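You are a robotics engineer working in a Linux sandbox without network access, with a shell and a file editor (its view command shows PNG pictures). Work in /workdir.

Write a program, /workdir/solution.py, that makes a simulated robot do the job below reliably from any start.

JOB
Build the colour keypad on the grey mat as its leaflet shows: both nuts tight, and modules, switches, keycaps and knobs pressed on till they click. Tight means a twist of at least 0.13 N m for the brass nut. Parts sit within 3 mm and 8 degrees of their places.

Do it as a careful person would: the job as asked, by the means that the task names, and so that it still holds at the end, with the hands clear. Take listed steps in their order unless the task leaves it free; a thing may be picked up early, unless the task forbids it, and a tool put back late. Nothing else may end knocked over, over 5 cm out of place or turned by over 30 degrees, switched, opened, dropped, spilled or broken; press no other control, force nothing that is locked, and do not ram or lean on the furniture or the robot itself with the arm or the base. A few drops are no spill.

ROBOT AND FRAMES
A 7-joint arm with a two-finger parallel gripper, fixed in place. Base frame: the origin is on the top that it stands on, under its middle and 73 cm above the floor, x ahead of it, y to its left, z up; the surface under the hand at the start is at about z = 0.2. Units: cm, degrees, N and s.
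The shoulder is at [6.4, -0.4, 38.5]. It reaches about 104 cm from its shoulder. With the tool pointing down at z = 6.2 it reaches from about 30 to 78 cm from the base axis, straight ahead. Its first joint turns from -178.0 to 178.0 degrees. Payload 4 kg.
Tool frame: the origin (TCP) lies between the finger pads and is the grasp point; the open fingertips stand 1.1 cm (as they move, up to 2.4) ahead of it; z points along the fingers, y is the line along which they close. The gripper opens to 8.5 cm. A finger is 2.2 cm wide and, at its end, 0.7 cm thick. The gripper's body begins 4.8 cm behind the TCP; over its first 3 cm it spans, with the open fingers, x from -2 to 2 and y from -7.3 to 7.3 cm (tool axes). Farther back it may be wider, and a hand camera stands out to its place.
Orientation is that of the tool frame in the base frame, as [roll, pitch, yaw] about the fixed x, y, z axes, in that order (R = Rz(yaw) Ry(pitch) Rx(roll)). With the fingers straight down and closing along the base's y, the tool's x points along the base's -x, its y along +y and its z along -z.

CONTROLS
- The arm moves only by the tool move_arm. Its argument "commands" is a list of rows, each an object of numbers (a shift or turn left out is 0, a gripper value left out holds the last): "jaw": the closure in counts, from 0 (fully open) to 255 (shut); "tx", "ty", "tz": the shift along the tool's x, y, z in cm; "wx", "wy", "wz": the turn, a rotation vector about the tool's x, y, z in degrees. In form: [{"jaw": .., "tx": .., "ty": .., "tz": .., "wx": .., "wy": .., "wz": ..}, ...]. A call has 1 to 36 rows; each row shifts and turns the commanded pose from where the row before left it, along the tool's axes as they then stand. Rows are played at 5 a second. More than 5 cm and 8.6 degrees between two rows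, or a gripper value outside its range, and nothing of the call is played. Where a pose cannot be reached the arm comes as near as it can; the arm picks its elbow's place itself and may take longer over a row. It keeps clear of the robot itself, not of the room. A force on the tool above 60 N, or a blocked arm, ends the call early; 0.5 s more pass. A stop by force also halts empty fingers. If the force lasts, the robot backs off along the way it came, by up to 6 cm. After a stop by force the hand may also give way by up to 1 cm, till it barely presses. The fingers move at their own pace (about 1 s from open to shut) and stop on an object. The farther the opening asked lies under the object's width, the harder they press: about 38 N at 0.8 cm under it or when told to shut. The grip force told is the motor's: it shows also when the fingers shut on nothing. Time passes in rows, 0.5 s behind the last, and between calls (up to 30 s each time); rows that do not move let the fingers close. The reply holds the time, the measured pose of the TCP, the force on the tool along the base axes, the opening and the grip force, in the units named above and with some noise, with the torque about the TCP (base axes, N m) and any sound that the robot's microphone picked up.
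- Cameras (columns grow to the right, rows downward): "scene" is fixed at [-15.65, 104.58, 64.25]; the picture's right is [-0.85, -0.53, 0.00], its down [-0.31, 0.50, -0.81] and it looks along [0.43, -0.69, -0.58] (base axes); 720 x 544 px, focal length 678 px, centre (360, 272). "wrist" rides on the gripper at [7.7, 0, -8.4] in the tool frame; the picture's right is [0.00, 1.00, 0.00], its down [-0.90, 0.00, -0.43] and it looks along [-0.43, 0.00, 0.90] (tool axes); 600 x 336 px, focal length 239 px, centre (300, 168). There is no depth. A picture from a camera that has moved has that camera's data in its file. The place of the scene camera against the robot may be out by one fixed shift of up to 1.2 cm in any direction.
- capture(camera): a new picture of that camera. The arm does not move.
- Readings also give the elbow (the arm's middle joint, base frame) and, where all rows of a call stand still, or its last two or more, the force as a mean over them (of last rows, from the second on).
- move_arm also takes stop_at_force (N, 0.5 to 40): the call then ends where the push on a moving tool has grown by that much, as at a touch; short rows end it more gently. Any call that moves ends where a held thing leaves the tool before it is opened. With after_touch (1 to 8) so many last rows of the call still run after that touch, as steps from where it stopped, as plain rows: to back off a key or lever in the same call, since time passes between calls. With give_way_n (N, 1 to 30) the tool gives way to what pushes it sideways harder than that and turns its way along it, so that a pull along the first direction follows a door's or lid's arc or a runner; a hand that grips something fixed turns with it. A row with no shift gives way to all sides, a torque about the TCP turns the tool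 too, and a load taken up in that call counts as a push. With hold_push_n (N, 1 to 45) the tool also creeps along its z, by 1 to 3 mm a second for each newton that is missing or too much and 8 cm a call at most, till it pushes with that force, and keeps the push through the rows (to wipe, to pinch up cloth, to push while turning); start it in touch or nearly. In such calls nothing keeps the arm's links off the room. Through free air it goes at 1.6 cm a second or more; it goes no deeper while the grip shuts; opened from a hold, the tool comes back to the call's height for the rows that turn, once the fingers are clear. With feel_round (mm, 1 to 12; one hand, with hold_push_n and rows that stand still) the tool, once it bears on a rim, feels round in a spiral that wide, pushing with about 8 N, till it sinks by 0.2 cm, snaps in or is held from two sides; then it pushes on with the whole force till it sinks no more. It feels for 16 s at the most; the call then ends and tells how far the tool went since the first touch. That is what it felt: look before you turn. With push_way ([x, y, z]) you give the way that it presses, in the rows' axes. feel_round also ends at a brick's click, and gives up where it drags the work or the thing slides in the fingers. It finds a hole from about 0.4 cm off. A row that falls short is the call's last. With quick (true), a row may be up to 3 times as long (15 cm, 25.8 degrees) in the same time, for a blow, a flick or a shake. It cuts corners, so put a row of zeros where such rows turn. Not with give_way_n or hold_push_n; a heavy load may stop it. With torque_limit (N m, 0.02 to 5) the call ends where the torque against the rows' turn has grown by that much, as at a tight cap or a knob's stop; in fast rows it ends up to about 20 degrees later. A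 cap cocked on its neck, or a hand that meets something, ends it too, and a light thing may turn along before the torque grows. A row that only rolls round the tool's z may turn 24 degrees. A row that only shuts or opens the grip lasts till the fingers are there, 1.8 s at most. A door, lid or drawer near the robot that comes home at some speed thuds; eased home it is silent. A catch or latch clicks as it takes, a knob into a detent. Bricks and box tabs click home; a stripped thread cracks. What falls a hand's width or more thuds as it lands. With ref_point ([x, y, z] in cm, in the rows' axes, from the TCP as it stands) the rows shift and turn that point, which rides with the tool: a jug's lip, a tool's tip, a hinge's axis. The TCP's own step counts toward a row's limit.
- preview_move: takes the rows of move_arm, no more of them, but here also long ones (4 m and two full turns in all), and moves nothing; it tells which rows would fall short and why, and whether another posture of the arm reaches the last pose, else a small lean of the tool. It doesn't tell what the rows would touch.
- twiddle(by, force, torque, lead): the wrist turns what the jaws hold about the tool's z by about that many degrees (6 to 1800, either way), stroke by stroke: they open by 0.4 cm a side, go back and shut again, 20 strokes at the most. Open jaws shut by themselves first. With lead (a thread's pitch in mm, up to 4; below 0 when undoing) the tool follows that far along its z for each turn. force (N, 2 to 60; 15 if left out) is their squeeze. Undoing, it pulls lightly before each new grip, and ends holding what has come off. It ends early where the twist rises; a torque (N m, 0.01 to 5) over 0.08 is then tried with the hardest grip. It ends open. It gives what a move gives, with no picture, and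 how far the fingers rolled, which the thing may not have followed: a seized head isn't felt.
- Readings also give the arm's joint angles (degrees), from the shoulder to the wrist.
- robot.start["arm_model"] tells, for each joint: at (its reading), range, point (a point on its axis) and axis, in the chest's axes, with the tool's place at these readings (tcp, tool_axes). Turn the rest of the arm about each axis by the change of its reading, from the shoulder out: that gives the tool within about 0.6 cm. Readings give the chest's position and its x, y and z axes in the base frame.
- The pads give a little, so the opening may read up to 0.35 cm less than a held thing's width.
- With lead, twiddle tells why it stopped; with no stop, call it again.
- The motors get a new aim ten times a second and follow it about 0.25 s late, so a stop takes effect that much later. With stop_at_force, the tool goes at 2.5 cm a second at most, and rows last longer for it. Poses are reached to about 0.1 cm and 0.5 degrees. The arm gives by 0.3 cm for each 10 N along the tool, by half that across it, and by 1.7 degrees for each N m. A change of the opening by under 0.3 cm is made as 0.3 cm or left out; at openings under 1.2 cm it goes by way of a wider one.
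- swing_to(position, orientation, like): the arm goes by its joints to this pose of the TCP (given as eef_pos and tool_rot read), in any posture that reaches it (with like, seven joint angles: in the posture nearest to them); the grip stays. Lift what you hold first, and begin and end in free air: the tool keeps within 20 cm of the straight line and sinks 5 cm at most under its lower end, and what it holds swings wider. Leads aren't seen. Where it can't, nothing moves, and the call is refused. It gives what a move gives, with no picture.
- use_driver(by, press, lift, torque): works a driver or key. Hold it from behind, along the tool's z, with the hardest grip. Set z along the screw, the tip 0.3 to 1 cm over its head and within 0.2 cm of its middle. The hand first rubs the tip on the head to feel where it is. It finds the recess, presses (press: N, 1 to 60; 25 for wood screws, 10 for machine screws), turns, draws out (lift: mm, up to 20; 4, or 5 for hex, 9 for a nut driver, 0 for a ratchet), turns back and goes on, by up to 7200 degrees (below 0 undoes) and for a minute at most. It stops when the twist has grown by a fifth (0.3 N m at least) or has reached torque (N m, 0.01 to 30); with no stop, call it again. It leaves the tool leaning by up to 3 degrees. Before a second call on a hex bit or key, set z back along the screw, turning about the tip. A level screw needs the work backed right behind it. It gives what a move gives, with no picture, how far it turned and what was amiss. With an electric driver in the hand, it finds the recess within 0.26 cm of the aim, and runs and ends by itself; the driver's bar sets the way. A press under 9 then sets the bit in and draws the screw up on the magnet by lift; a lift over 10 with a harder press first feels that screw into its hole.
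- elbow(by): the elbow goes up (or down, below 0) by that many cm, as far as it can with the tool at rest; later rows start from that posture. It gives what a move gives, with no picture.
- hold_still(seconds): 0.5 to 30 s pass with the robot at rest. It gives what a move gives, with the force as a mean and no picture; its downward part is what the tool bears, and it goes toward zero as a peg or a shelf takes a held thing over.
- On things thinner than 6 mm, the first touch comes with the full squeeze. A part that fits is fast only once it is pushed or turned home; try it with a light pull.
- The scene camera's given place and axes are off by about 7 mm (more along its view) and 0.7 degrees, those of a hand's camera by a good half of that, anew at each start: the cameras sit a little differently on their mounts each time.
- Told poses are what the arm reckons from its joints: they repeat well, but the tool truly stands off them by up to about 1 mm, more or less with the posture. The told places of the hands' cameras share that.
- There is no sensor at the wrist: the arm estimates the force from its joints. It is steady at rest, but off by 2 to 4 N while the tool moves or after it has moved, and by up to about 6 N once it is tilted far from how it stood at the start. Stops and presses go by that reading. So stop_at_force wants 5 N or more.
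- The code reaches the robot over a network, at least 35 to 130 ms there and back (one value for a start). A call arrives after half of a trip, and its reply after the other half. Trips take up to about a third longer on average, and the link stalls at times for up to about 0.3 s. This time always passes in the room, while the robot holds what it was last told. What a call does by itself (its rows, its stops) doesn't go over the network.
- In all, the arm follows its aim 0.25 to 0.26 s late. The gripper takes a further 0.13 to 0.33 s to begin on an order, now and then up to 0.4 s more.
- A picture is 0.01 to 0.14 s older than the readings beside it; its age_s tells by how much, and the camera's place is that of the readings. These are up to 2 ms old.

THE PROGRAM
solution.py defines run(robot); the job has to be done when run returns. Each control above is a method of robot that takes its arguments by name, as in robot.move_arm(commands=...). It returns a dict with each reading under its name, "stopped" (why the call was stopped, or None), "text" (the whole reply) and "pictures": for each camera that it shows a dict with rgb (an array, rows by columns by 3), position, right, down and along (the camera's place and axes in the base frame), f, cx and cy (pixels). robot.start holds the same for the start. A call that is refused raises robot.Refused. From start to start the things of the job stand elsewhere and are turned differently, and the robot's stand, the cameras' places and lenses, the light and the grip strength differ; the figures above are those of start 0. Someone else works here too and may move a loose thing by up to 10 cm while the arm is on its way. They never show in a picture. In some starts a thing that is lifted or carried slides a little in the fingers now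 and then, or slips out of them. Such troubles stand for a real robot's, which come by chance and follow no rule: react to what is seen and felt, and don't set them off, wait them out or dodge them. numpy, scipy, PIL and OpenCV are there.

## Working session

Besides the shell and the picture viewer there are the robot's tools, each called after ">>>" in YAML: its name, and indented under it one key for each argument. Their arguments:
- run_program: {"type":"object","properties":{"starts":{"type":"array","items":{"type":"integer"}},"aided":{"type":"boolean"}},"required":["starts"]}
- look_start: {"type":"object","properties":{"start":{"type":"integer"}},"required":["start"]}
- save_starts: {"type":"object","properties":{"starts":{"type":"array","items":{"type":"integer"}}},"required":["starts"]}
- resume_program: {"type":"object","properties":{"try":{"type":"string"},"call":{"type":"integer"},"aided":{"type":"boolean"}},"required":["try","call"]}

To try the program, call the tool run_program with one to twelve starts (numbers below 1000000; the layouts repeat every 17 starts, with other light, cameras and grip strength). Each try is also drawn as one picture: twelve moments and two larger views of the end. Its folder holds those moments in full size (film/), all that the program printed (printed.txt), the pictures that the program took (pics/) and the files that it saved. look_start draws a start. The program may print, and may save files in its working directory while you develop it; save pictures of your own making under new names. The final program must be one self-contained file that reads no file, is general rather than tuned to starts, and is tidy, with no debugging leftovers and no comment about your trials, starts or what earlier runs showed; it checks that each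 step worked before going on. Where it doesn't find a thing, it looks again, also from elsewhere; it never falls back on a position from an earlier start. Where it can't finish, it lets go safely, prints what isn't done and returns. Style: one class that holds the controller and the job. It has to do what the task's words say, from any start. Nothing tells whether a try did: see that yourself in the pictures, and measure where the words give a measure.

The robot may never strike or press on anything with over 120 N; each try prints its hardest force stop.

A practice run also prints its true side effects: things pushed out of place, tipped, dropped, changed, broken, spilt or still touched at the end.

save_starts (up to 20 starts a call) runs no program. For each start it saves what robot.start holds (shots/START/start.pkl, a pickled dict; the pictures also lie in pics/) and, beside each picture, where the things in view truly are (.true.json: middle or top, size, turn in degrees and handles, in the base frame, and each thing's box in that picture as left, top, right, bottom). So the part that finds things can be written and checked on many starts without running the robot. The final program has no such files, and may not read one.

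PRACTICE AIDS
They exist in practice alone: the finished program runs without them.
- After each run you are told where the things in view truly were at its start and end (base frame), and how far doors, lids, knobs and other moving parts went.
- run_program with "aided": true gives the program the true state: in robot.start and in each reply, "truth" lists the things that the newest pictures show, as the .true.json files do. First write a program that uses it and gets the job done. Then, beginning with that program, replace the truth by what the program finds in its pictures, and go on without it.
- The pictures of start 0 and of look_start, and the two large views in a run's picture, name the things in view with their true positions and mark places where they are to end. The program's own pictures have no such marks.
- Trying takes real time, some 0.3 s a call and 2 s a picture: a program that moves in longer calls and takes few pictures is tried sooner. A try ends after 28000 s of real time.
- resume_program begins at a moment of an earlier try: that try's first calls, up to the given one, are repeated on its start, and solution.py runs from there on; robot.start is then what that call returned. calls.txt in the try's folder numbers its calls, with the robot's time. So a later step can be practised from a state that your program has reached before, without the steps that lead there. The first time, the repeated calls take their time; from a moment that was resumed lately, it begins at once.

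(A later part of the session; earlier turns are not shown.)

```bash
cd /workdir; cut -c1-400 runs/003_start0/printed.txt | head -24; ls runs/003_start0 runs/003_start0/pics | head -20; cat runs/003_start0/calls.txt | head -5 | cut -c1-300; python3 -c "
import cv2,numpy as np,pickle
S=pickle.load(open('runs/003_start0/shots.pkl','rb'))
ims=[s['pictures']['wrist']['rgb'][:,:,::-1] for s in S]
a=[cv2.resize(cv2.rotate(i,cv2.ROTATE_180),None,fx=1.6,fy=1.6,interpolation=cv2.INTER_CUBIC) for i in ims[1:5]]
cv2.imwrite('v/a.png',np.vstack([np.hstack(a[:2][::-1]),np.hstack(a[2:][::-1])]))
a=ims[5:17]
cv2.imwrite('v/b.png',np.vstack([np.hstack(a[k:k+3]) for k in range(0,12,3)]))
"
```

```text
/workdir/runs/003_start0 ['.link', 'solution.py', 'printed.txt', 'pics']
go [32. 43. 20.] -> [32.03, 43.01, 20.01] [-179.9, 0.1, 179.9] None [] 0.6 1.4
['stopped', 'text', 'taken', 'truth', 'pictures', 'last'] taken ['stopped', 'text', 'time', 'eef_pos', 'tool_rot', 'contact_force', 'wrist_torque', 'grip_width', 'gripper_force', 'joint angles', 'elbow', "joints allow a turn about the tool's z of", 'chest position', 'chest axes', 'truth', 'pictures']
go [47. 36. 10.] -> [47.03, 36.07, 10.01] [179.8, 4.6, -179.9] None [] 0.66 3.0
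go [47. 50. 10.] -> [46.9, 49.9, 9.84] [-179.7, 5.1, -179.9] None [] 0.81 4.5
go [45. 36. 15.] -> [44.95, 35.96, 15.07] [179.6, 15.2, 180.0] None [] 0.67 5.9
go [45. 50. 15.] -> [45.21, 50.03, 14.96] [180.0, 15.0, 179.9] None [] 1.23 8.1
go [43.4 36.   5.5] -> [43.33, 36.02, 5.5] [179.7, 0.2, -179.8] None [] 0.75 9.8
go [43.4 50.   5.5] -> [43.47, 49.97, 5.43] [-179.3, 0.0, 180.0] None [] 1.05 11.2
go [34.1 50.   5.5] -> [34.1, 50.03, 5.49] [179.8, 0.0, 179.8] None [] 0.81 13.2
go [34.1 43.   5.5] -> [34.04, 43.0, 5.51] [179.6, 0.0, 179.8] None [] 0.61 14.3
go [34.1 35.   5.5] -> [34.16, 34.96, 5.57] [-179.6, -0.1, -179.6] None [] 0.54 15.6
go [24.8 34.   5.5] -> [24.79, 34.1, 5.51] [179.9, 0.0, 179.9] None [] 0.75 16.9
go [24.8 53.   5.5] -> [24.82, 52.95, 5.39] [-179.9, -0.2, 179.9] None [] 0.74 18.9
go [35.7 58.4  5.5] -> [35.78, 58.41, 5.54] [180.0, -0.2, 179.9] None [] 0.6 20.3
go [30.8 60.   5.5] -> [30.78, 59.95, 5.5] [180.0, 0.2, 179.9] None [] 0.48 21.5
go [20.3 68.9  5.5] -> [20.33, 68.95, 5.48] [180.0, 0.2, 179.9] None [] 0.85 23.7
go [34. 25. 12.] -> [34.17, 25.11, 11.91] [-180.0, -0.1, 180.0] None [] 1.46 27.6
go [38. 25.  4.] -> [37.98, 24.98, 4.04] [-180.0, -0.2, 180.0] None [] 0.56 29.0
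go [26. 28.  4.] -> [25.99, 27.94, 4.01] [180.0, 0.2, -179.6] None [] 0.62 30.7
{'stopped': None, 'text': 'would fall short: row 1 (row 1: joint 4 at its end (1 is at the shoulder); short by 12.0 cm and 0.0 degrees; no clear posture reaches the last pose from here)', 'would fall short': 'row 1 (row 1: joint 4 at its end (1 is at the shoulder); short by 12.0 cm and 0.0 degrees; no clear posture reaches the last pose from here)', 'truth': [{'name': 'keypad base', 'centre': [22.
runs/003_start0:
calls.txt
film
film.png
pics
printed.txt
shots.pkl
solution.py

runs/003_start0/pics:
000_scene.json
000_scene.png
000_wrist.json
000_wrist.png
002_wrist.json
002_wrist.png
004_wrist.json
004_wrist.png
006_wrist.json
006_wrist.png
1 1.4 s move_arm
2 1.4 s capture
3 3.0 s move_arm
4 3.1 s capture
5 4.5 s move_arm
```

View /workdir/v/a.png

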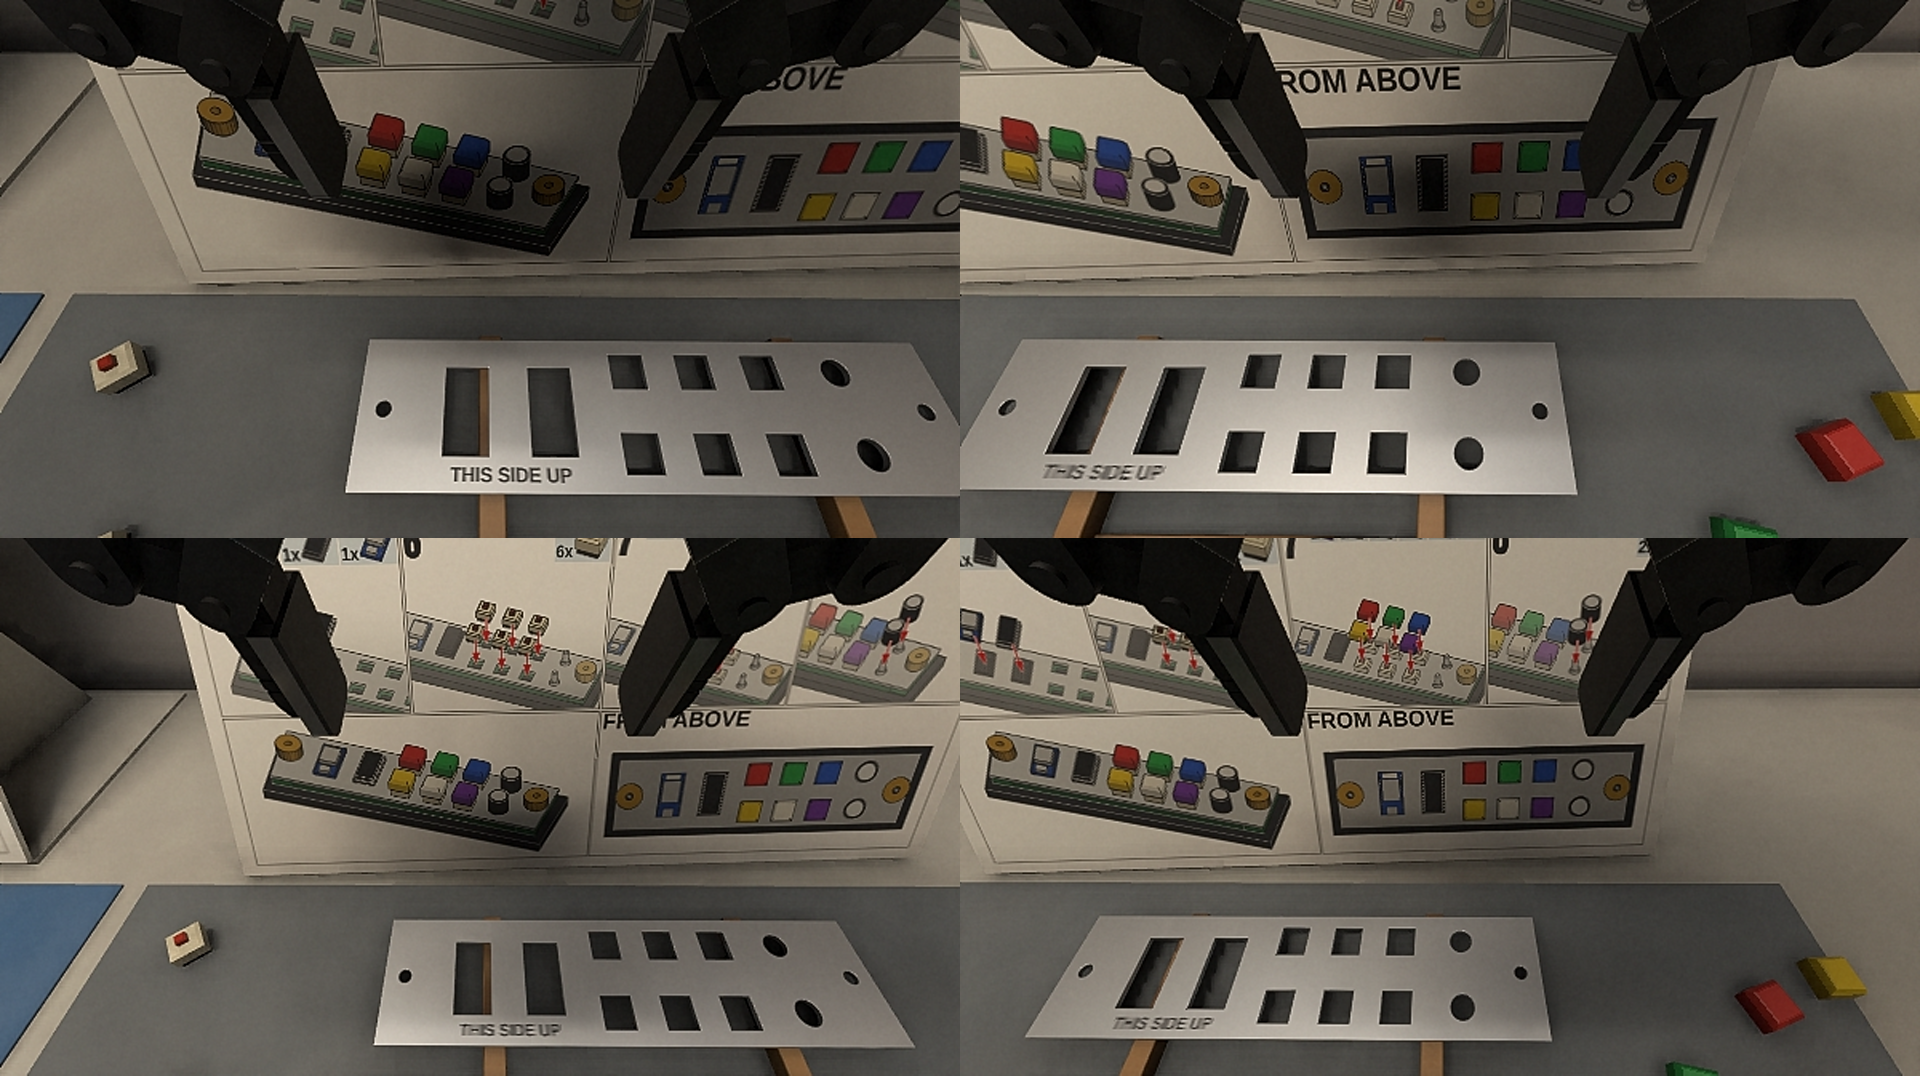

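View /workdir/v/b.png

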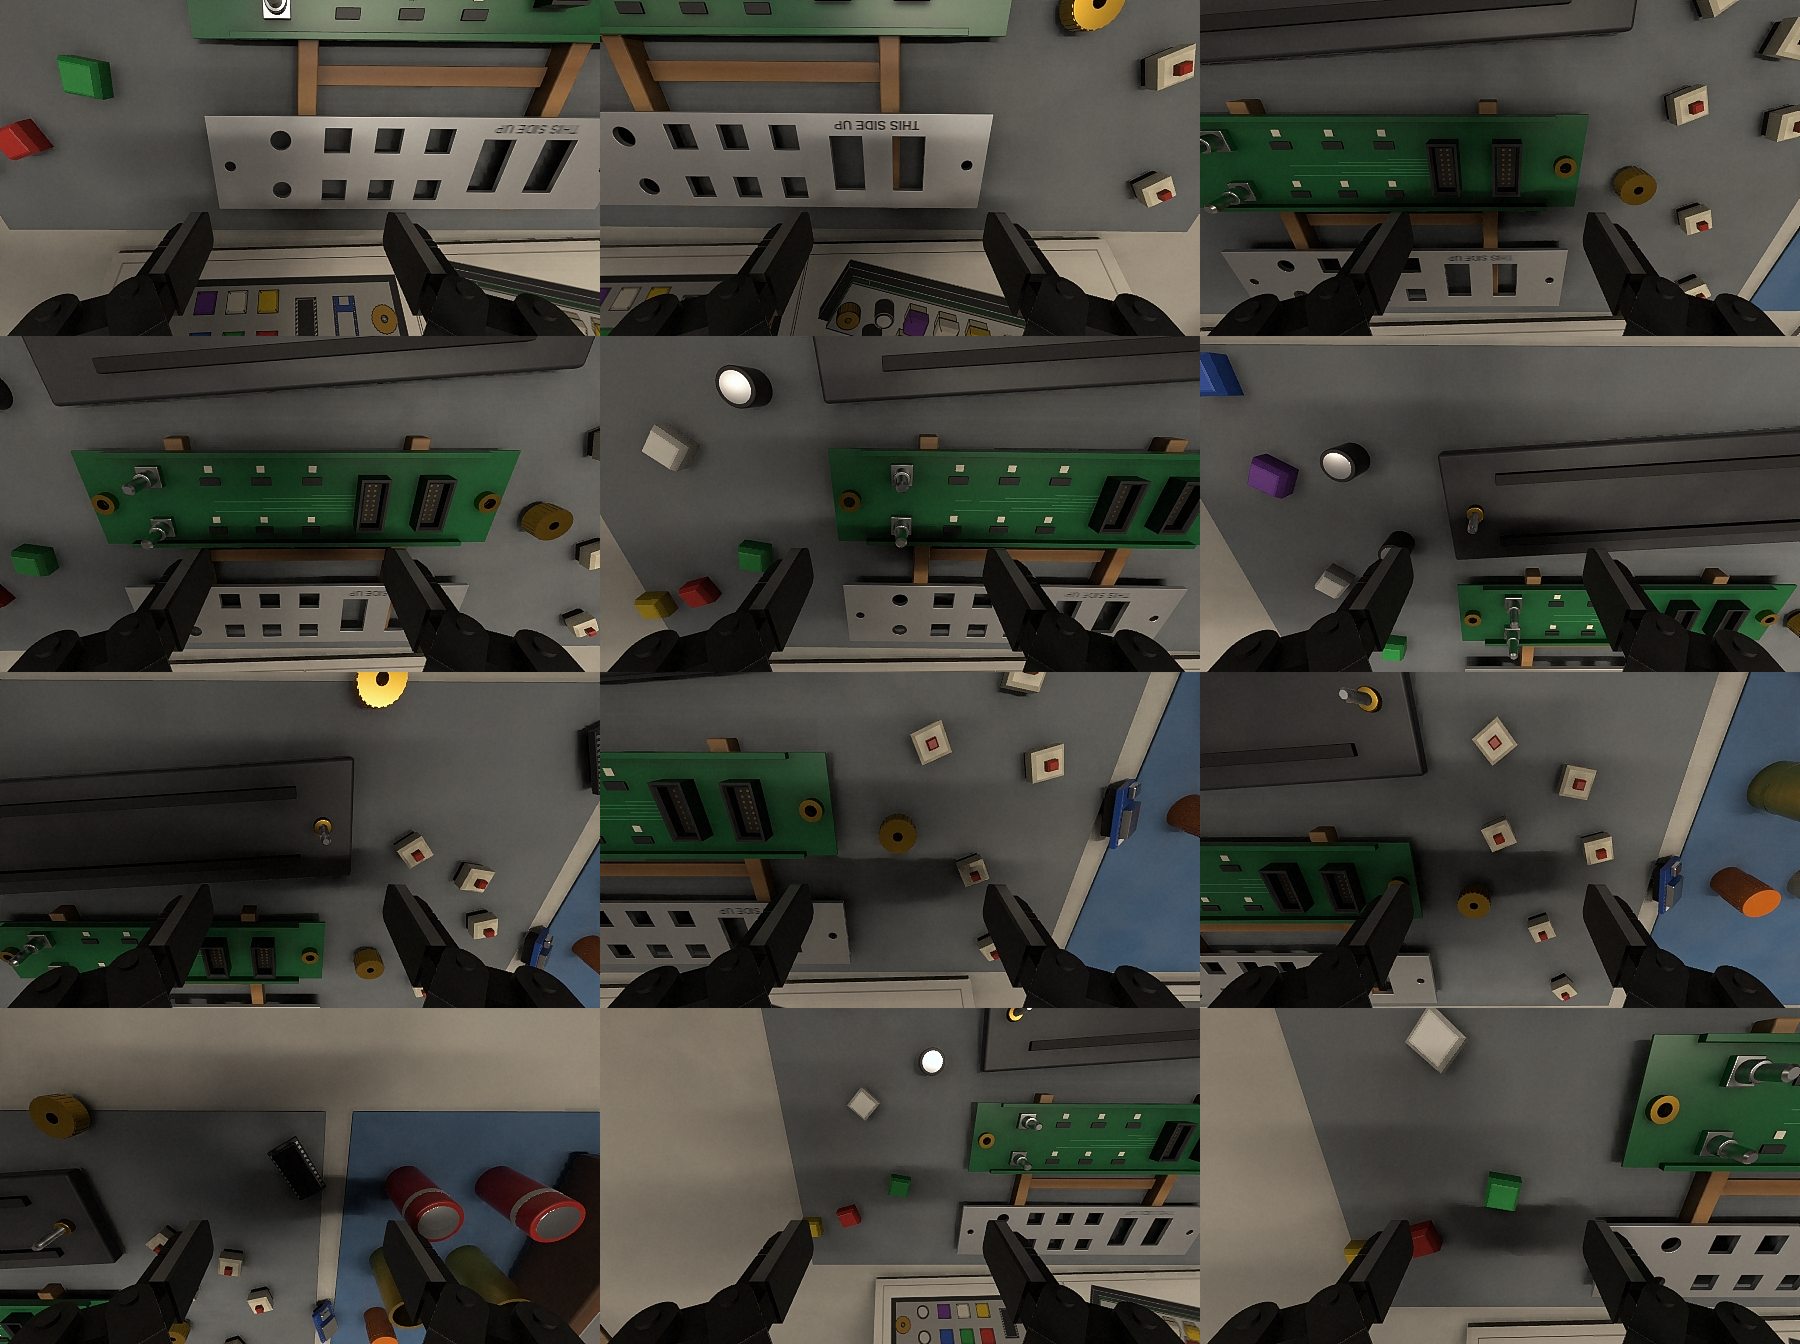

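```bash
cd /workdir; cat > devlib.py <<'E'
import numpy as np, time, os, pickle
from scipy.spatial.transform import Rotation as Ro
np.set_printoptions(precision=3,suppress=True,linewidth=200)
def down(yaw,pitch=0,roll=0):
    return Ro.from_euler('z',yaw,degrees=True).as_matrix()@np.diag([1,-1,-1.])@Ro.from_euler('y',pitch,degrees=True).as_matrix()@Ro.from_euler('x',roll,degrees=True).as_matrix()
def wrap(a): return (a+180)%360-180
class X:
    def __init__(s,robot):
        s.r=robot; s.last=robot.start; s.shots=[]; s.log=open('log.txt','w')
    def P(s,*a): print(*a,file=s.log,flush=True)
    def pose(s):
        return np.array(s.last['eef_pos']),Ro.from_euler('xyz',s.last['tool_rot'],degrees=True).as_matrix()
    def rep(s,tag):
        l=s.last; s.P(tag,l['eef_pos'],l['tool_rot'],'F',l['contact_force'],'T',l['wrist_torque'],'w',l['grip_width'],l['gripper_force'],l['stopped'],l['joint angles'],l['time'],{k:v for k,v in l.items() if k not in('stopped', 'text', 'time', 'eef_pos', 'tool_rot', 'contact_force', 'wrist_torque', 'grip_width', 'gripper_force', 'joint angles', 'elbow', "joints allow a turn about the tool's z of", 'chest position', 'chest axes', 'truth', 'pictures','arm_model')} or '')
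    def go(s,p,R,jaw=None,step=4,tag='go',**kw):
        p0,R0=s.pose(); p=np.array(p,float)
        az0=np.degrees(np.arctan2(p0[1],p0[0]-6)); az1=np.degrees(np.arctan2(p[1],p[0]-6))
        y0=np.degrees(np.arctan2(R0[1,1],R0[0,1]))+90; y1=np.degrees(np.arctan2(R[1,1],R[0,1]))+90
        j7=s.last['joint angles'][6]
        u0=j7+wrap(y0-az0-j7); u1=wrap(y1-az1)
        dy=u1-u0+wrap(az1-az0)
        Z=lambda a:Ro.from_euler('z',a,degrees=True).as_matrix()
        A=Z(-y0)@R0; B=Z(-y1)@R
        rv=Ro.from_matrix(A.T@B).as_rotvec(degrees=True)
        n=int(max(1,np.ceil(np.linalg.norm(p-p0)/step),np.ceil((abs(dy)+np.linalg.norm(rv))/8)))
        rows=[];Rk=R0
        for i in range(1,n+1):
            Rn=Z(y0+dy*i/n)@A@Ro.from_rotvec(rv*i/n,degrees=True).as_matrix()
            t=Rk.T@(p-p0)/n; w=Ro.from_matrix(Rk.T@Rn).as_rotvec(degrees=True)
            row=dict(tx=t[0],ty=t[1],tz=t[2],wx=w[0],wy=w[1],wz=w[2])
            if jaw is not None: row['jaw']=jaw
            rows.append({k:float(v) for k,v in row.items()}); Rk=Rn
        for k in range(0,n,36): s.last=s.r.move_arm(commands=rows[k:k+36],**kw)
        s.rep(f'{tag} {p} ->')
    def call(s,name,**kw):
        s.last=getattr(s.r,name)(**kw); s.rep(name+str({k:v for k,v in kw.items() if k!='commands'})); return s.last
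    def snap(s,tag='',cam='wrist'):
        r=s.r.capture(camera=cam); r['last']=s.last; r['tag']=tag; s.shots.append(r); return r
    def save(s): pickle.dump(s.shots,open('shots.pkl','wb'))
E
cat > solution.py <<'E'
import sys; sys.path.insert(0,'/workdir')
from devlib import *
def run(robot):
    x=X(robot)
    T={}
    for t in robot.start['truth']: T.setdefault(t['name'],[]).append(t)
    x.go([50,10,20],down(0))
    for i in range(3): x.call('hold_still',seconds=0.5)
    x.call('move_arm',commands=[{}]); x.call('move_arm',commands=[{}])
    for i in range(4): x.call('move_arm',commands=[{'tx':0.03}])
    for i in range(4): x.call('move_arm',commands=[{'tx':-0.1}])
    for i in range(3): x.go([50,10,20],down(0))
    for i in range(2): x.call('move_arm',commands=[{'tx':4},{'tx':4},{},{},{}]); x.call('hold_still',seconds=0.5);x.call('move_arm',commands=[{'tx':-4},{'tx':-4},{},{},{}]); x.call('hold_still',seconds=0.5)
    for j in (0,50,100,150,180,200,220,240,255,0):
        x.call('move_arm',commands=[{'jaw':j}]); x.snap(f'jaw{j}')
    x.save()
    def views(name,c,yaws,z=5.2):
        for yw in yaws:
            d=np.array([np.cos(np.radians(yw)),np.sin(np.radians(yw)),0])
            x.go(np.array([c[0],c[1],z])-4.0*d,down(yw)); x.call('hold_still',seconds=0.5); x.snap(name)
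    b=T['keypad board'][0]; u=np.array([np.cos(np.radians(b['yaw'])),np.sin(np.radians(b['yaw'])),0])
    for s in (-7,0,7): views('board',np.array(b['centre'])+s*u,(-135,-45,45,135)[::1 if s else -1],6)
    b=T['switch plate'][0]
    for s in (-6,6): views('plate',np.array(b['centre'])+s*u,(-135,-45+180,45),6)
    b=T['keypad base'][0]
    for s in (-9,9): views('base',np.array(b['centre'])+s*u,(-45,45,135),6)
    x.save()
    for n in ('screen module','radio module'):
        views(n,T[n][0]['centre'],(-90,-45,-10),6)
    views('switch',T['key switch'][0]['centre'],(-60,0,60),6)
    x.save()
E
```

```text
(no output)
```

>>> run_program:
  starts: [13]
  aided: true

```text
start 13: the program ran to its end; ended at 186 s after 144 calls; force stops 0; side effects: none; picture: runs/004_start13/film.png
truly, at the start (base frame, cm): keypad base middle [38.3, 8.4, 1.9], turned -135.0 degrees; keypad board middle [46.0, 0.6, 2.4], turned -135.0 degrees; switch plate middle [52.0, -5.8, 1.4], turned -138.0 degrees; brass nut middle [55.1, 17.2, 0.9], turned -109.0 degrees; brass nut middle [51.7, 21.7, 0.9], turned 62.0 degrees; radio module middle [57.3, 23.7, 0.9], turned 145.0 degrees; screen module middle [60.4, 9.1, 0.9], turned 5.0 degrees; key switch middle [70.8, 7.7, 1.1], turned 98.0 degrees; key switch middle [31.9, 11.0, 1.0], turned -18.0 degrees; key switch middle [48.3, 24.7, 1.1], turned -58.0 degrees; key switch middle [57.6, 13.6, 1.1], turned 149.0 degrees; key switch middle [65.5, 11.5, 1.1], turned -177.0 degrees; key switch middle [66.1, 2.4, 1.1], turned -132.0 degrees; red keycap middle [21.5, -6.2, 0.8], turned -76.0 degrees; green keycap middle [34.4, -3.5, 0.8], turned -129.0 degrees; blue keycap middle [37.2, -12.6, 0.8], turned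 -6.0 degrees
truly, at the end (base frame, cm): keypad base middle [38.3, 8.4, 1.9], turned -135.0 degrees; keypad board middle [46.0, 0.6, 2.4], turned -135.0 degrees; switch plate middle [52.0, -5.8, 1.4], turned -138.0 degrees; brass nut middle [55.1, 17.2, 0.9], turned -109.0 degrees; brass nut middle [51.7, 21.7, 0.9], turned 62.0 degrees; radio module middle [57.3, 23.7, 0.9], turned 145.0 degrees; screen module middle [60.4, 9.1, 0.9], turned 5.0 degrees; key switch middle [70.8, 7.7, 1.1], turned 98.0 degrees; key switch middle [31.9, 11.0, 1.0], turned -18.0 degrees; key switch middle [48.3, 24.7, 1.1], turned -58.0 degrees; key switch middle [57.6, 13.6, 1.1], turned 149.0 degrees; key switch middle [65.5, 11.5, 1.1], turned -177.0 degrees; key switch middle [66.1, 2.4, 1.1], turned -132.0 degrees; red keycap middle [21.5, -6.2, 0.8], turned -76.0 degrees; green keycap middle [34.4, -3.5, 0.8], turned -129.0 degrees; blue keycap middle [37.2, -12.6, 0.8], turned -6.0 degrees
```

```bash
cd /workdir; ls runs; cut -c1-210 runs/004_start13/log.txt | head -52
```

```text
002_start0
003_start0
004_start13
go [50. 10. 20.] -> [50.0, 10.14, 20.02] [180.0, 0.1, 0.2] F [0.3, -0.3, 1.1] T [-0.1, -0.05, -0.04] w 8.52 0.1 None [-12.7, 40.6, -39.9, 101.2, 32.7, 50.6, -41.7] 5.2 
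hold_still{'seconds': 0.5} [49.97, 10.05, 20.02] [-179.9, 0.0, 0.0] F [0.3, 0.2, 0.9] T [-0.16, -0.06, -0.02] w 8.52 0.0 None [-12.9, 40.5, -39.9, 101.3, 32.6, 50.4, -41.7] 6.2 {'mean force': [0.25, 0.18, 0.8]}
hold_still{'seconds': 0.5} [49.97, 10.05, 20.01] [-179.9, 0.0, 0.0] F [0.2, 0.0, 0.7] T [-0.13, -0.08, -0.03] w 8.52 0.2 None [-12.9, 40.5, -39.9, 101.3, 32.6, 50.4, -41.7] 7.2 {'mean force': [0.25, 0.2, 0.83]}
hold_still{'seconds': 0.5} [49.97, 10.05, 20.01] [-179.9, 0.0, 0.0] F [0.1, 0.1, 1.0] T [-0.14, -0.09, -0.04] w 8.52 0.0 None [-12.9, 40.5, -39.9, 101.3, 32.6, 50.4, -41.7] 8.3 {'mean force': [0.25, 0.18, 0.84]
move_arm{} [49.97, 10.05, 20.01] [-179.9, 0.0, 0.0] F [0.2, 0.3, 1.0] T [-0.16, -0.07, -0.03] w 8.52 0.1 None [-12.9, 40.5, -39.9, 101.3, 32.6, 50.4, -41.7] 9.0 {'mean force': [0.26, 0.19, 0.85]}
move_arm{} [49.97, 10.05, 20.01] [-179.9, 0.0, 0.0] F [0.3, 0.2, 0.8] T [-0.17, -0.07, -0.04] w 8.52 0.1 None [-12.9, 40.5, -39.9, 101.3, 32.6, 50.4, -41.7] 9.8 {'mean force': [0.3, 0.16, 0.85]}
move_arm{} [49.97, 10.05, 20.01] [-179.9, 0.0, 0.0] F [0.2, -0.1, 1.0] T [-0.12, -0.08, -0.04] w 8.52 0.0 None [-12.9, 40.5, -39.9, 101.3, 32.6, 50.4, -41.7] 10.5 
move_arm{} [49.97, 10.05, 20.01] [-179.9, 0.0, 0.0] F [0.2, 0.3, 0.9] T [-0.17, -0.09, -0.04] w 8.52 0.1 None [-12.9, 40.5, -39.9, 101.3, 32.6, 50.4, -41.7] 11.3 
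move_arm{} [49.97, 10.05, 20.01] [-179.9, 0.0, 0.0] F [0.2, 0.1, 0.8] T [-0.13, -0.08, -0.03] w 8.52 0.0 None [-12.9, 40.5, -39.9, 101.3, 32.6, 50.4, -41.7] 12.0 
move_arm{} [50.07, 9.95, 20.02] [-179.9, 0.1, 0.0] F [0.0, 0.9, 0.8] T [-0.18, -0.04, -0.01] w 8.52 0.1 None [-13.0, 40.6, -39.9, 101.2, 32.6, 50.4, -41.5] 12.8 
move_arm{} [49.97, 9.97, 20.14] [-179.9, 0.0, 0.0] F [1.2, 1.9, 1.5] T [-0.41, 0.13, -0.1] w 8.52 0.0 None [-13.1, 40.4, -39.9, 101.3, 32.5, 50.4, -41.5] 13.5 
move_arm{} [49.87, 10.05, 20.08] [-179.9, 0.0, 0.0] F [2.9, 1.5, 0.9] T [-0.31, 0.47, -0.11] w 8.52 0.1 None [-12.9, 40.3, -39.9, 101.5, 32.5, 50.4, -41.7] 14.2 
move_arm{} [49.77, 10.05, 20.12] [-179.9, 0.0, 0.0] F [1.9, 1.2, 0.6] T [-0.29, 0.29, -0.07] w 8.52 0.1 None [-13.0, 40.2, -39.9, 101.7, 32.5, 50.2, -41.8] 15.0 
move_arm{} [49.65, 10.05, 20.01] [-179.9, 0.1, 0.0] F [2.6, 0.7, 0.7] T [-0.21, 0.27, -0.07] w 8.52 0.1 None [-12.9, 40.2, -39.8, 101.9, 32.5, 50.0, -41.9] 15.7 
go [50. 10. 20.] -> [49.97, 9.98, 20.01] [-179.9, 0.1, 0.0] F [1.1, 1.1, 2.7] T [-0.31, 0.14, 0.04] w 8.52 0.1 None [-13.0, 40.4, -39.8, 101.3, 32.5, 50.3, -41.5] 16.5 
go [50. 10. 20.] -> [49.99, 9.97, 20.02] [-179.9, 0.0, 0.0] F [1.1, 1.0, 2.8] T [-0.29, 0.13, 0.05] w 8.52 0.0 None [-13.0, 40.4, -39.8, 101.3, 32.5, 50.3, -41.5] 17.2 
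go [50. 10. 20.] -> [50.05, 10.0, 20.01] [179.5, 0.1, 0.0] F [-0.6, 0.8, 1.9] T [-0.22, -0.08, -0.05] w 8.52 0.1 None [-12.3, 40.5, -39.4, 101.1, 32.8, 50.7, -41.9] 18.0 
move_arm{} [58.06, 10.04, 20.04] [179.7, -0.1, 0.1] F [1.3, -0.2, 0.8] T [-0.11, 0.16, -0.02] w 8.52 0.0 None [-10.4, 48.2, -38.8, 84.5, 33.4, 59.1, -36.4] 19.5 {'mean force': [1.86, -0.05, 1.12]}
hold_still{'seconds': 0.5} [58.04, 10.04, 20.05] [179.7, -0.1, 0.1] F [1.2, -0.1, 0.7] T [-0.13, 0.14, -0.02] w 8.52 0.1 None [-10.4, 48.1, -38.8, 84.6, 33.4, 59.1, -36.4] 20.6 {'mean force': [1.23, -0.09, 0.79
move_arm{} [50.05, 10.01, 20.04] [179.7, -0.1, 0.1] F [1.9, 1.6, 1.4] T [-0.25, 0.22, -0.08] w 8.52 0.0 None [-12.8, 40.5, -40.1, 101.3, 33.3, 50.6, -42.4] 22.1 {'mean force': [1.12, 1.36, 1.22]}
hold_still{'seconds': 0.5} [50.05, 10.02, 20.03] [179.7, -0.1, 0.1] F [1.9, 1.4, 1.6] T [-0.21, 0.21, -0.08] w 8.52 0.1 None [-12.8, 40.6, -40.1, 101.3, 33.3, 50.6, -42.4] 23.2 {'mean force': [1.8, 1.41, 1.59]}
move_arm{} [58.06, 10.04, 20.0] [179.7, -0.1, 0.1] F [0.3, -1.3, 1.8] T [-0.03, -0.08, 0.04] w 8.52 0.0 None [-10.1, 47.9, -38.0, 84.6, 32.7, 58.9, -35.9] 24.7 {'mean force': [0.59, -1.26, 2.23]}
hold_still{'seconds': 0.5} [58.04, 10.04, 20.0] [179.7, -0.1, 0.1] F [0.4, -1.3, 1.7] T [-0.03, -0.07, 0.04] w 8.52 0.0 None [-10.1, 47.9, -38.1, 84.6, 32.7, 58.9, -36.0] 25.8 {'mean force': [0.28, -1.39, 1.82]
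move_arm{} [50.08, 10.0, 20.02] [179.7, -0.1, 0.0] F [1.9, -0.3, 1.9] T [-0.04, 0.31, -0.01] w 8.52 0.1 None [-12.7, 40.5, -39.9, 101.2, 33.1, 50.6, -42.2] 27.3 {'mean force': [1.21, -0.02, 1.6]}
hold_still{'seconds': 0.5} [50.08, 10.0, 20.01] [179.7, -0.1, 0.1] F [1.8, -0.3, 1.9] T [-0.04, 0.3, -0.02] w 8.52 0.0 None [-12.7, 40.5, -39.9, 101.2, 33.1, 50.6, -42.2] 28.3 {'mean force': [1.76, -0.38, 1.81]
move_arm{} [50.08, 10.0, 20.02] [179.7, -0.1, 0.1] F [1.7, -0.3, 1.8] T [-0.05, 0.28, -0.02] w 8.52 0.0 None [-12.7, 40.5, -39.9, 101.2, 33.1, 50.6, -42.2] 29.1 {'mean force': [1.76, -0.35, 1.8]}
move_arm{} [50.08, 10.0, 20.02] [179.7, -0.1, 0.1] F [1.8, -0.3, 2.0] T [-0.05, 0.3, -0.01] w 6.84 0.2 None [-12.7, 40.5, -39.9, 101.2, 33.1, 50.6, -42.2] 30.3 {'mean force': [1.77, -0.36, 1.79]}
move_arm{} [50.08, 10.0, 20.02] [179.7, -0.1, 0.1] F [1.8, -0.4, 1.7] T [-0.03, 0.3, -0.01] w 5.24 0.1 None [-12.7, 40.5, -39.9, 101.2, 33.1, 50.6, -42.2] 31.5 {'mean force': [1.78, -0.38, 1.79]}
move_arm{} [50.08, 10.0, 20.01] [179.7, -0.1, 0.1] F [1.8, -0.3, 1.8] T [-0.04, 0.3, -0.02] w 3.52 0.1 None [-12.7, 40.5, -39.9, 101.2, 33.1, 50.6, -42.2] 32.7 {'mean force': [1.79, -0.39, 1.79]}
move_arm{} [50.08, 10.0, 20.02] [179.7, -0.1, 0.1] F [1.7, -0.5, 1.6] T [-0.02, 0.3, -0.02] w 2.52 0.0 None [-12.7, 40.5, -39.9, 101.2, 33.1, 50.6, -42.2] 33.9 {'mean force': [1.78, -0.39, 1.8]}
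move_arm{} [50.08, 10.0, 20.02] [179.7, -0.1, 0.1] F [1.8, -0.5, 1.8] T [-0.02, 0.3, -0.02] w 1.84 0.0 None [-12.7, 40.5, -39.9, 101.2, 33.1, 50.6, -42.2] 35.1 {'mean force': [1.76, -0.39, 1.8]}
move_arm{} [50.08, 10.0, 20.02] [179.7, -0.1, 0.1] F [1.6, -0.5, 1.8] T [-0.02, 0.27, -0.02] w 1.12 0.1 None [-12.7, 40.5, -39.9, 101.2, 33.1, 50.6, -42.2] 36.3 {'mean force': [1.76, -0.38, 1.81]}
move_arm{} [50.08, 10.0, 20.02] [179.7, -0.1, 0.1] F [1.7, -0.4, 1.8] T [-0.03, 0.29, -0.02] w 0.48 0.2 None [-12.7, 40.5, -39.9, 101.2, 33.1, 50.6, -42.2] 37.5 {'mean force': [1.78, -0.38, 1.82]}
move_arm{} [50.08, 10.0, 20.01] [179.7, -0.1, 0.1] F [1.8, -0.2, 1.9] T [-0.06, 0.31, -0.02] w 0.0 25.3 None [-12.7, 40.5, -39.9, 101.2, 33.1, 50.6, -42.2] 38.7 {'mean force': [1.78, -0.39, 1.83]}
move_arm{} [50.09, 10.0, 20.01] [179.7, -0.1, 0.1] F [1.8, -0.4, 1.9] T [-0.03, 0.3, -0.01] w 8.52 0.0 None [-12.7, 40.5, -39.9, 101.2, 33.1, 50.6, -42.2] 40.7 {'mean force': [1.78, -0.37, 1.82]}
go [53.778  8.378  6.   ] -> [53.79, 8.38, 6.13] [-179.8, 0.0, -135.4] F [1.0, -1.3, 2.7] T [0.06, 0.17, 0.13] w 8.52 0.0 None [10.2, 51.8, 0.4, 98.9, -0.4, 29.2, -144.9] 44.7 
hold_still{'seconds': 0.5} [53.8, 8.39, 6.13] [-179.8, 0.0, -135.2] F [0.9, -1.6, 2.5] T [0.04, 0.14, 0.09] w 8.52 0.0 None [10.2, 51.8, 0.4, 98.8, -0.3, 29.3, -144.8] 45.8 {'mean force': [0.9, -1.57, 2.49]}
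go [48.121  8.378  6.   ] -> [48.13, 8.38, 6.0] [-179.9, 0.1, -44.6] F [0.8, 0.7, 2.5] T [-0.27, 0.17, -0.18] w 8.52 0.0 None [-0.9, 50.6, -17.5, 109.6, 33.5, 24.8, -86.0] 48.8 
hold_still{'seconds': 0.5} [48.13, 8.38, 5.97] [180.0, 0.1, -44.8] F [0.8, 0.9, 2.6] T [-0.29, 0.18, -0.17] w 8.52 0.0 None [-0.9, 50.7, -17.5, 109.6, 33.4, 24.8, -86.1] 49.8 {'mean force': [0.86, 0.8, 2.55]}
go [48.121  2.721  6.   ] -> [48.1, 2.69, 5.91] [179.9, -0.2, 45.1] F [-0.2, 1.2, 1.0] T [-0.18, -0.08, -0.02] w 8.52 0.1 None [-21.6, 56.6, -38.1, 110.8, 61.6, 35.8, -12.8] 52.8 
hold_still{'seconds': 0.5} [48.09, 2.69, 5.96] [179.9, -0.2, 44.9] F [0.2, 1.3, 0.9] T [-0.3, -0.04, -0.03] w 8.52 0.3 None [-21.6, 56.5, -38.0, 110.9, 61.5, 35.8, -13.0] 53.9 {'mean force': [0.23, 1.23, 0.89]}
go [53.778  2.721  6.   ] -> [53.8, 2.73, 5.93] [179.9, -0.2, 135.2] F [-0.3, 0.1, 1.4] T [-0.21, -0.09, 0.06] w 8.52 0.0 None [-28.5, 68.2, -55.3, 98.7, 69.2, 54.6, 78.6] 56.9 
hold_still{'seconds': 0.5} [53.8, 2.72, 5.94] [179.9, -0.1, 135.1] F [-0.5, 0.1, 1.6] T [-0.21, -0.11, 0.06] w 8.52 0.3 None [-28.4, 68.2, -55.3, 98.7, 69.2, 54.5, 78.4] 57.9 {'mean force': [-0.39, 0.1, 1.68]}
go [48.828 -2.228  6.   ] -> [48.78, -2.22, 6.04] [180.0, 0.0, 135.0] F [1.2, 1.5, 1.6] T [-0.33, 0.16, 0.07] w 8.52 0.0 None [-36.7, 65.5, -54.7, 109.1, 73.5, 50.8, 76.5] 58.9 
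hold_still{'seconds': 0.5} [48.78, -2.22, 6.03] [-179.9, 0.0, 135.0] F [1.3, 1.6, 1.3] T [-0.39, 0.17, 0.07] w 8.52 0.0 None [-36.7, 65.6, -54.8, 108.9, 73.3, 51.0, 76.7] 59.9 {'mean force': [1.1, 1.44, 1.29]}
go [43.172 -2.228  6.   ] -> [43.22, -2.23, 6.05] [-179.8, 0.2, 45.1] F [-1.1, 1.3, 1.0] T [-0.37, -0.2, -0.06] w 8.52 0.0 None [-30.2, 54.7, -38.6, 119.8, 69.7, 32.9, -15.8] 62.9 
hold_still{'seconds': 0.5} [43.23, -2.23, 6.05] [-179.8, 0.2, 45.2] F [-0.8, 1.5, 0.9] T [-0.4, -0.16, -0.06] w 8.52 0.0 None [-30.3, 54.8, -38.7, 119.8, 69.7, 33.0, -15.6] 64.0 {'mean force': [-0.89, 1.42, 0.9
go [43.172  3.428  6.   ] -> [43.16, 3.44, 6.0] [-179.6, -0.2, -45.5] F [0.0, -1.2, 1.1] T [0.01, -0.04, 0.0] w 8.52 0.1 None [-8.0, 48.2, -18.2, 120.8, 48.7, 17.9, -97.0] 67.0 
hold_still{'seconds': 0.5} [43.14, 3.42, 6.03] [-179.7, -0.2, -45.3] F [-0.2, -1.4, 1.6] T [0.05, -0.06, -0.01] w 8.52 0.1 None [-8.1, 48.2, -18.3, 120.8, 48.7, 18.0, -96.8] 68.0 {'mean force': [-0.08, -1.27, 1
go [48.828  3.428  6.   ] -> [48.85, 3.46, 6.04] [180.0, 0.0, -134.9] F [1.8, 1.5, -0.1] T [-0.43, 0.23, -0.08] w 8.52 0.0 None [0.7, 48.9, -5.5, 109.9, 11.5, 21.7, -149.9] 71.0 
hold_still{'seconds': 0.5} [48.86, 3.44, 6.04] [-179.9, 0.0, -134.9] F [2.2, 1.5, -0.4] T [-0.43, 0.31, -0.11] w 8.52 0.0 None [0.7, 48.9, -5.5, 109.9, 11.5, 21.7, -149.9] 72.1 {'mean force': [2.26, 1.47, -0.21
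go [43.879 -1.521  6.   ] -> [43.86, -1.54, 6.05] [-179.9, 0.1, -134.9] F [0.3, 2.1, 2.0] T [-0.38, 0.02, -0.07] w 8.52 0.0 None [-5.8, 46.5, -4.4, 120.0, 13.1, 13.8, -144.9] 73.1 
```

```bash
cd /workdir
python3 - <<'E'
import cv2,numpy as np,pickle
S=pickle.load(open('runs/004_start13/shots.pkl','rb'))
print([ (i,s['tag']) for i,s in enumerate(S)])
ims=[s['pictures']['wrist']['rgb'][:,:,::-1] for s in S]
def crop(i,cx=300,cy=112,w=110,h=90,k=4):
    a=ims[i][max(0,cy-h//2):max(0,cy-h//2)+h,cx-w//2:cx+w//2]
    a=(255*(a/255.)**0.65).astype(np.uint8)
    return cv2.resize(a,None,fx=k,fy=k,interpolation=cv2.INTER_CUBIC)
idx=[i for i,s in enumerate(S) if s['tag'] in('screen module','radio module','switch')]
c=[crop(i,cy=122,w=100,h=84,k=5) for i in idx]
cv2.imwrite('v/a.png',np.vstack([np.hstack(c[k:k+3]) for k in range(0,9,3)]))
E
```

```text
[(0, 'jaw0'), (1, 'jaw50'), (2, 'jaw100'), (3, 'jaw150'), (4, 'jaw180'), (5, 'jaw200'), (6, 'jaw220'), (7, 'jaw240'), (8, 'jaw255'), (9, 'jaw0'), (10, 'board'), (11, 'board'), (12, 'board'), (13, 'board'), (14, 'board'), (15, 'board'), (16, 'board'), (17, 'board'), (18, 'board'), (19, 'board'), (20, 'board'), (21, 'board'), (22, 'plate'), (23, 'plate'), (24, 'plate'), (25, 'plate'), (26, 'plate'), (27, 'plate'), (28, 'base'), (29, 'base'), (30, 'base'), (31, 'base'), (32, 'base'), (33, 'base'), (34, 'screen module'), (35, 'screen module'), (36, 'screen module'), (37, 'radio module'), (38, 'radio module'), (39, 'radio module'), (40, 'switch'), (41, 'switch'), (42, 'switch')]
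```

View /workdir/v/a.png

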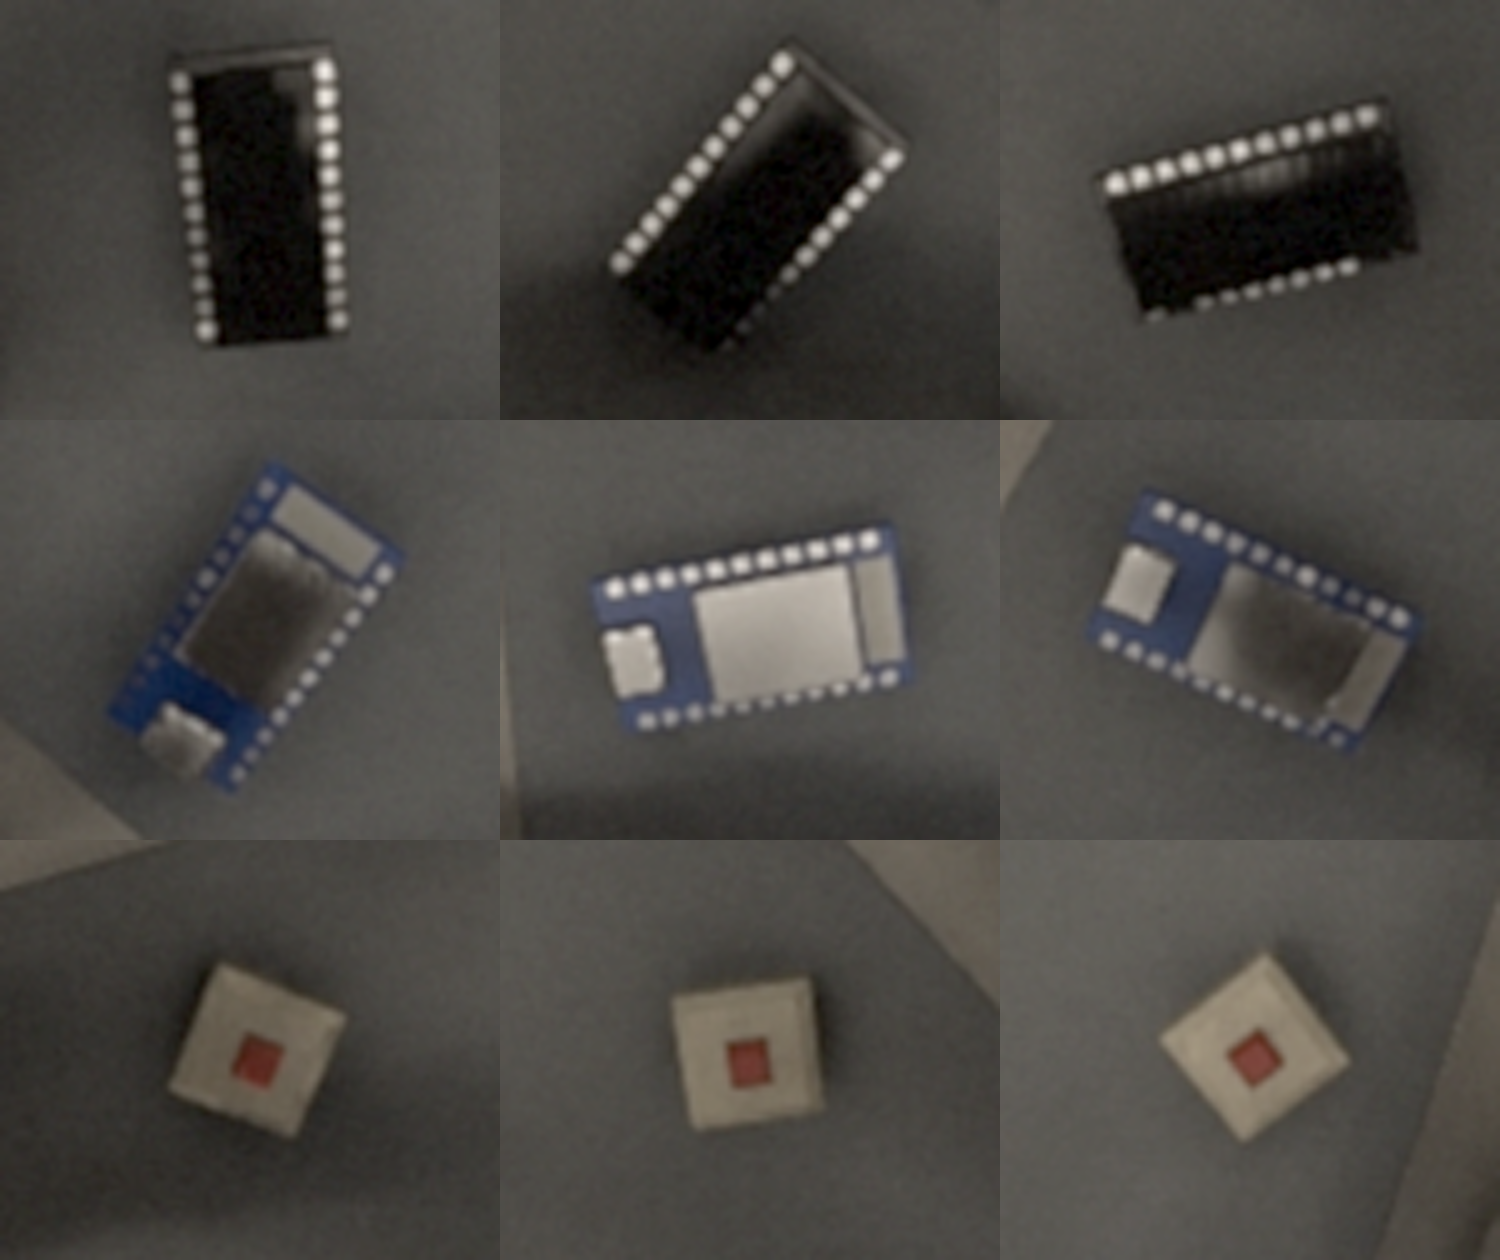

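```bash
cd /workdir; cat > vis.py <<'E'
import cv2,numpy as np,pickle
from scipy.spatial.transform import Rotation as Ro
np.set_printoptions(precision=3,suppress=True,linewidth=200)
def cam(p):
    return np.array(p['position'],float),np.array([p['right'],p['down'],p['along']],float).T,p['f'],p['cx'],p['cy']
def proj(c,P):
    q=(np.asarray(P)-c[0])@c[1]
    return np.stack([c[3]+c[2]*q[...,0]/q[...,2],c[4]+c[2]*q[...,1]/q[...,2]],-1)
def rect(p,centre,yaw,z,L,W,k,c=None):
    c=c or cam(p)
    u,v=np.meshgrid((np.arange(int(L*k))+.5)/k-L/2,W/2-(np.arange(int(W*k))+.5)/k)
    a=np.radians(yaw)
    P=np.stack([centre[0]+u*np.cos(a)-v*np.sin(a),centre[1]+u*np.sin(a)+v*np.cos(a),np.full_like(u,z)],-1)
    m=(proj(c,P)-0.5).astype(np.float32)
    return cv2.remap(p['rgb'],m[...,0],m[...,1],cv2.INTER_CUBIC)
def gam(a,g=.65): return (255*(a/255.)**g).astype(np.uint8)
E
python3 - <<'E'
from vis import *
S=pickle.load(open('runs/004_start13/shots.pkl','rb'))
P=[s['pictures']['wrist'] for s in S]
rows=[rect(P[i],[46,0.6],-135,1.5,27,8,30) for i in (10,13,15,16,19,20)]+[rect(P[i],[52,-5.8],-138,1.5,27,8,30) for i in (24,26)]+[rect(P[i],[38.3,8.4],-135,1.0,27,8,30) for i in (28,31)]
im=np.vstack([np.hstack(rows[k:k+2]) for k in range(0,10,2)])
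cv2.imwrite('v/a.png',gam(im)[:,:,::-1])
E
```

```text
(no output)
```

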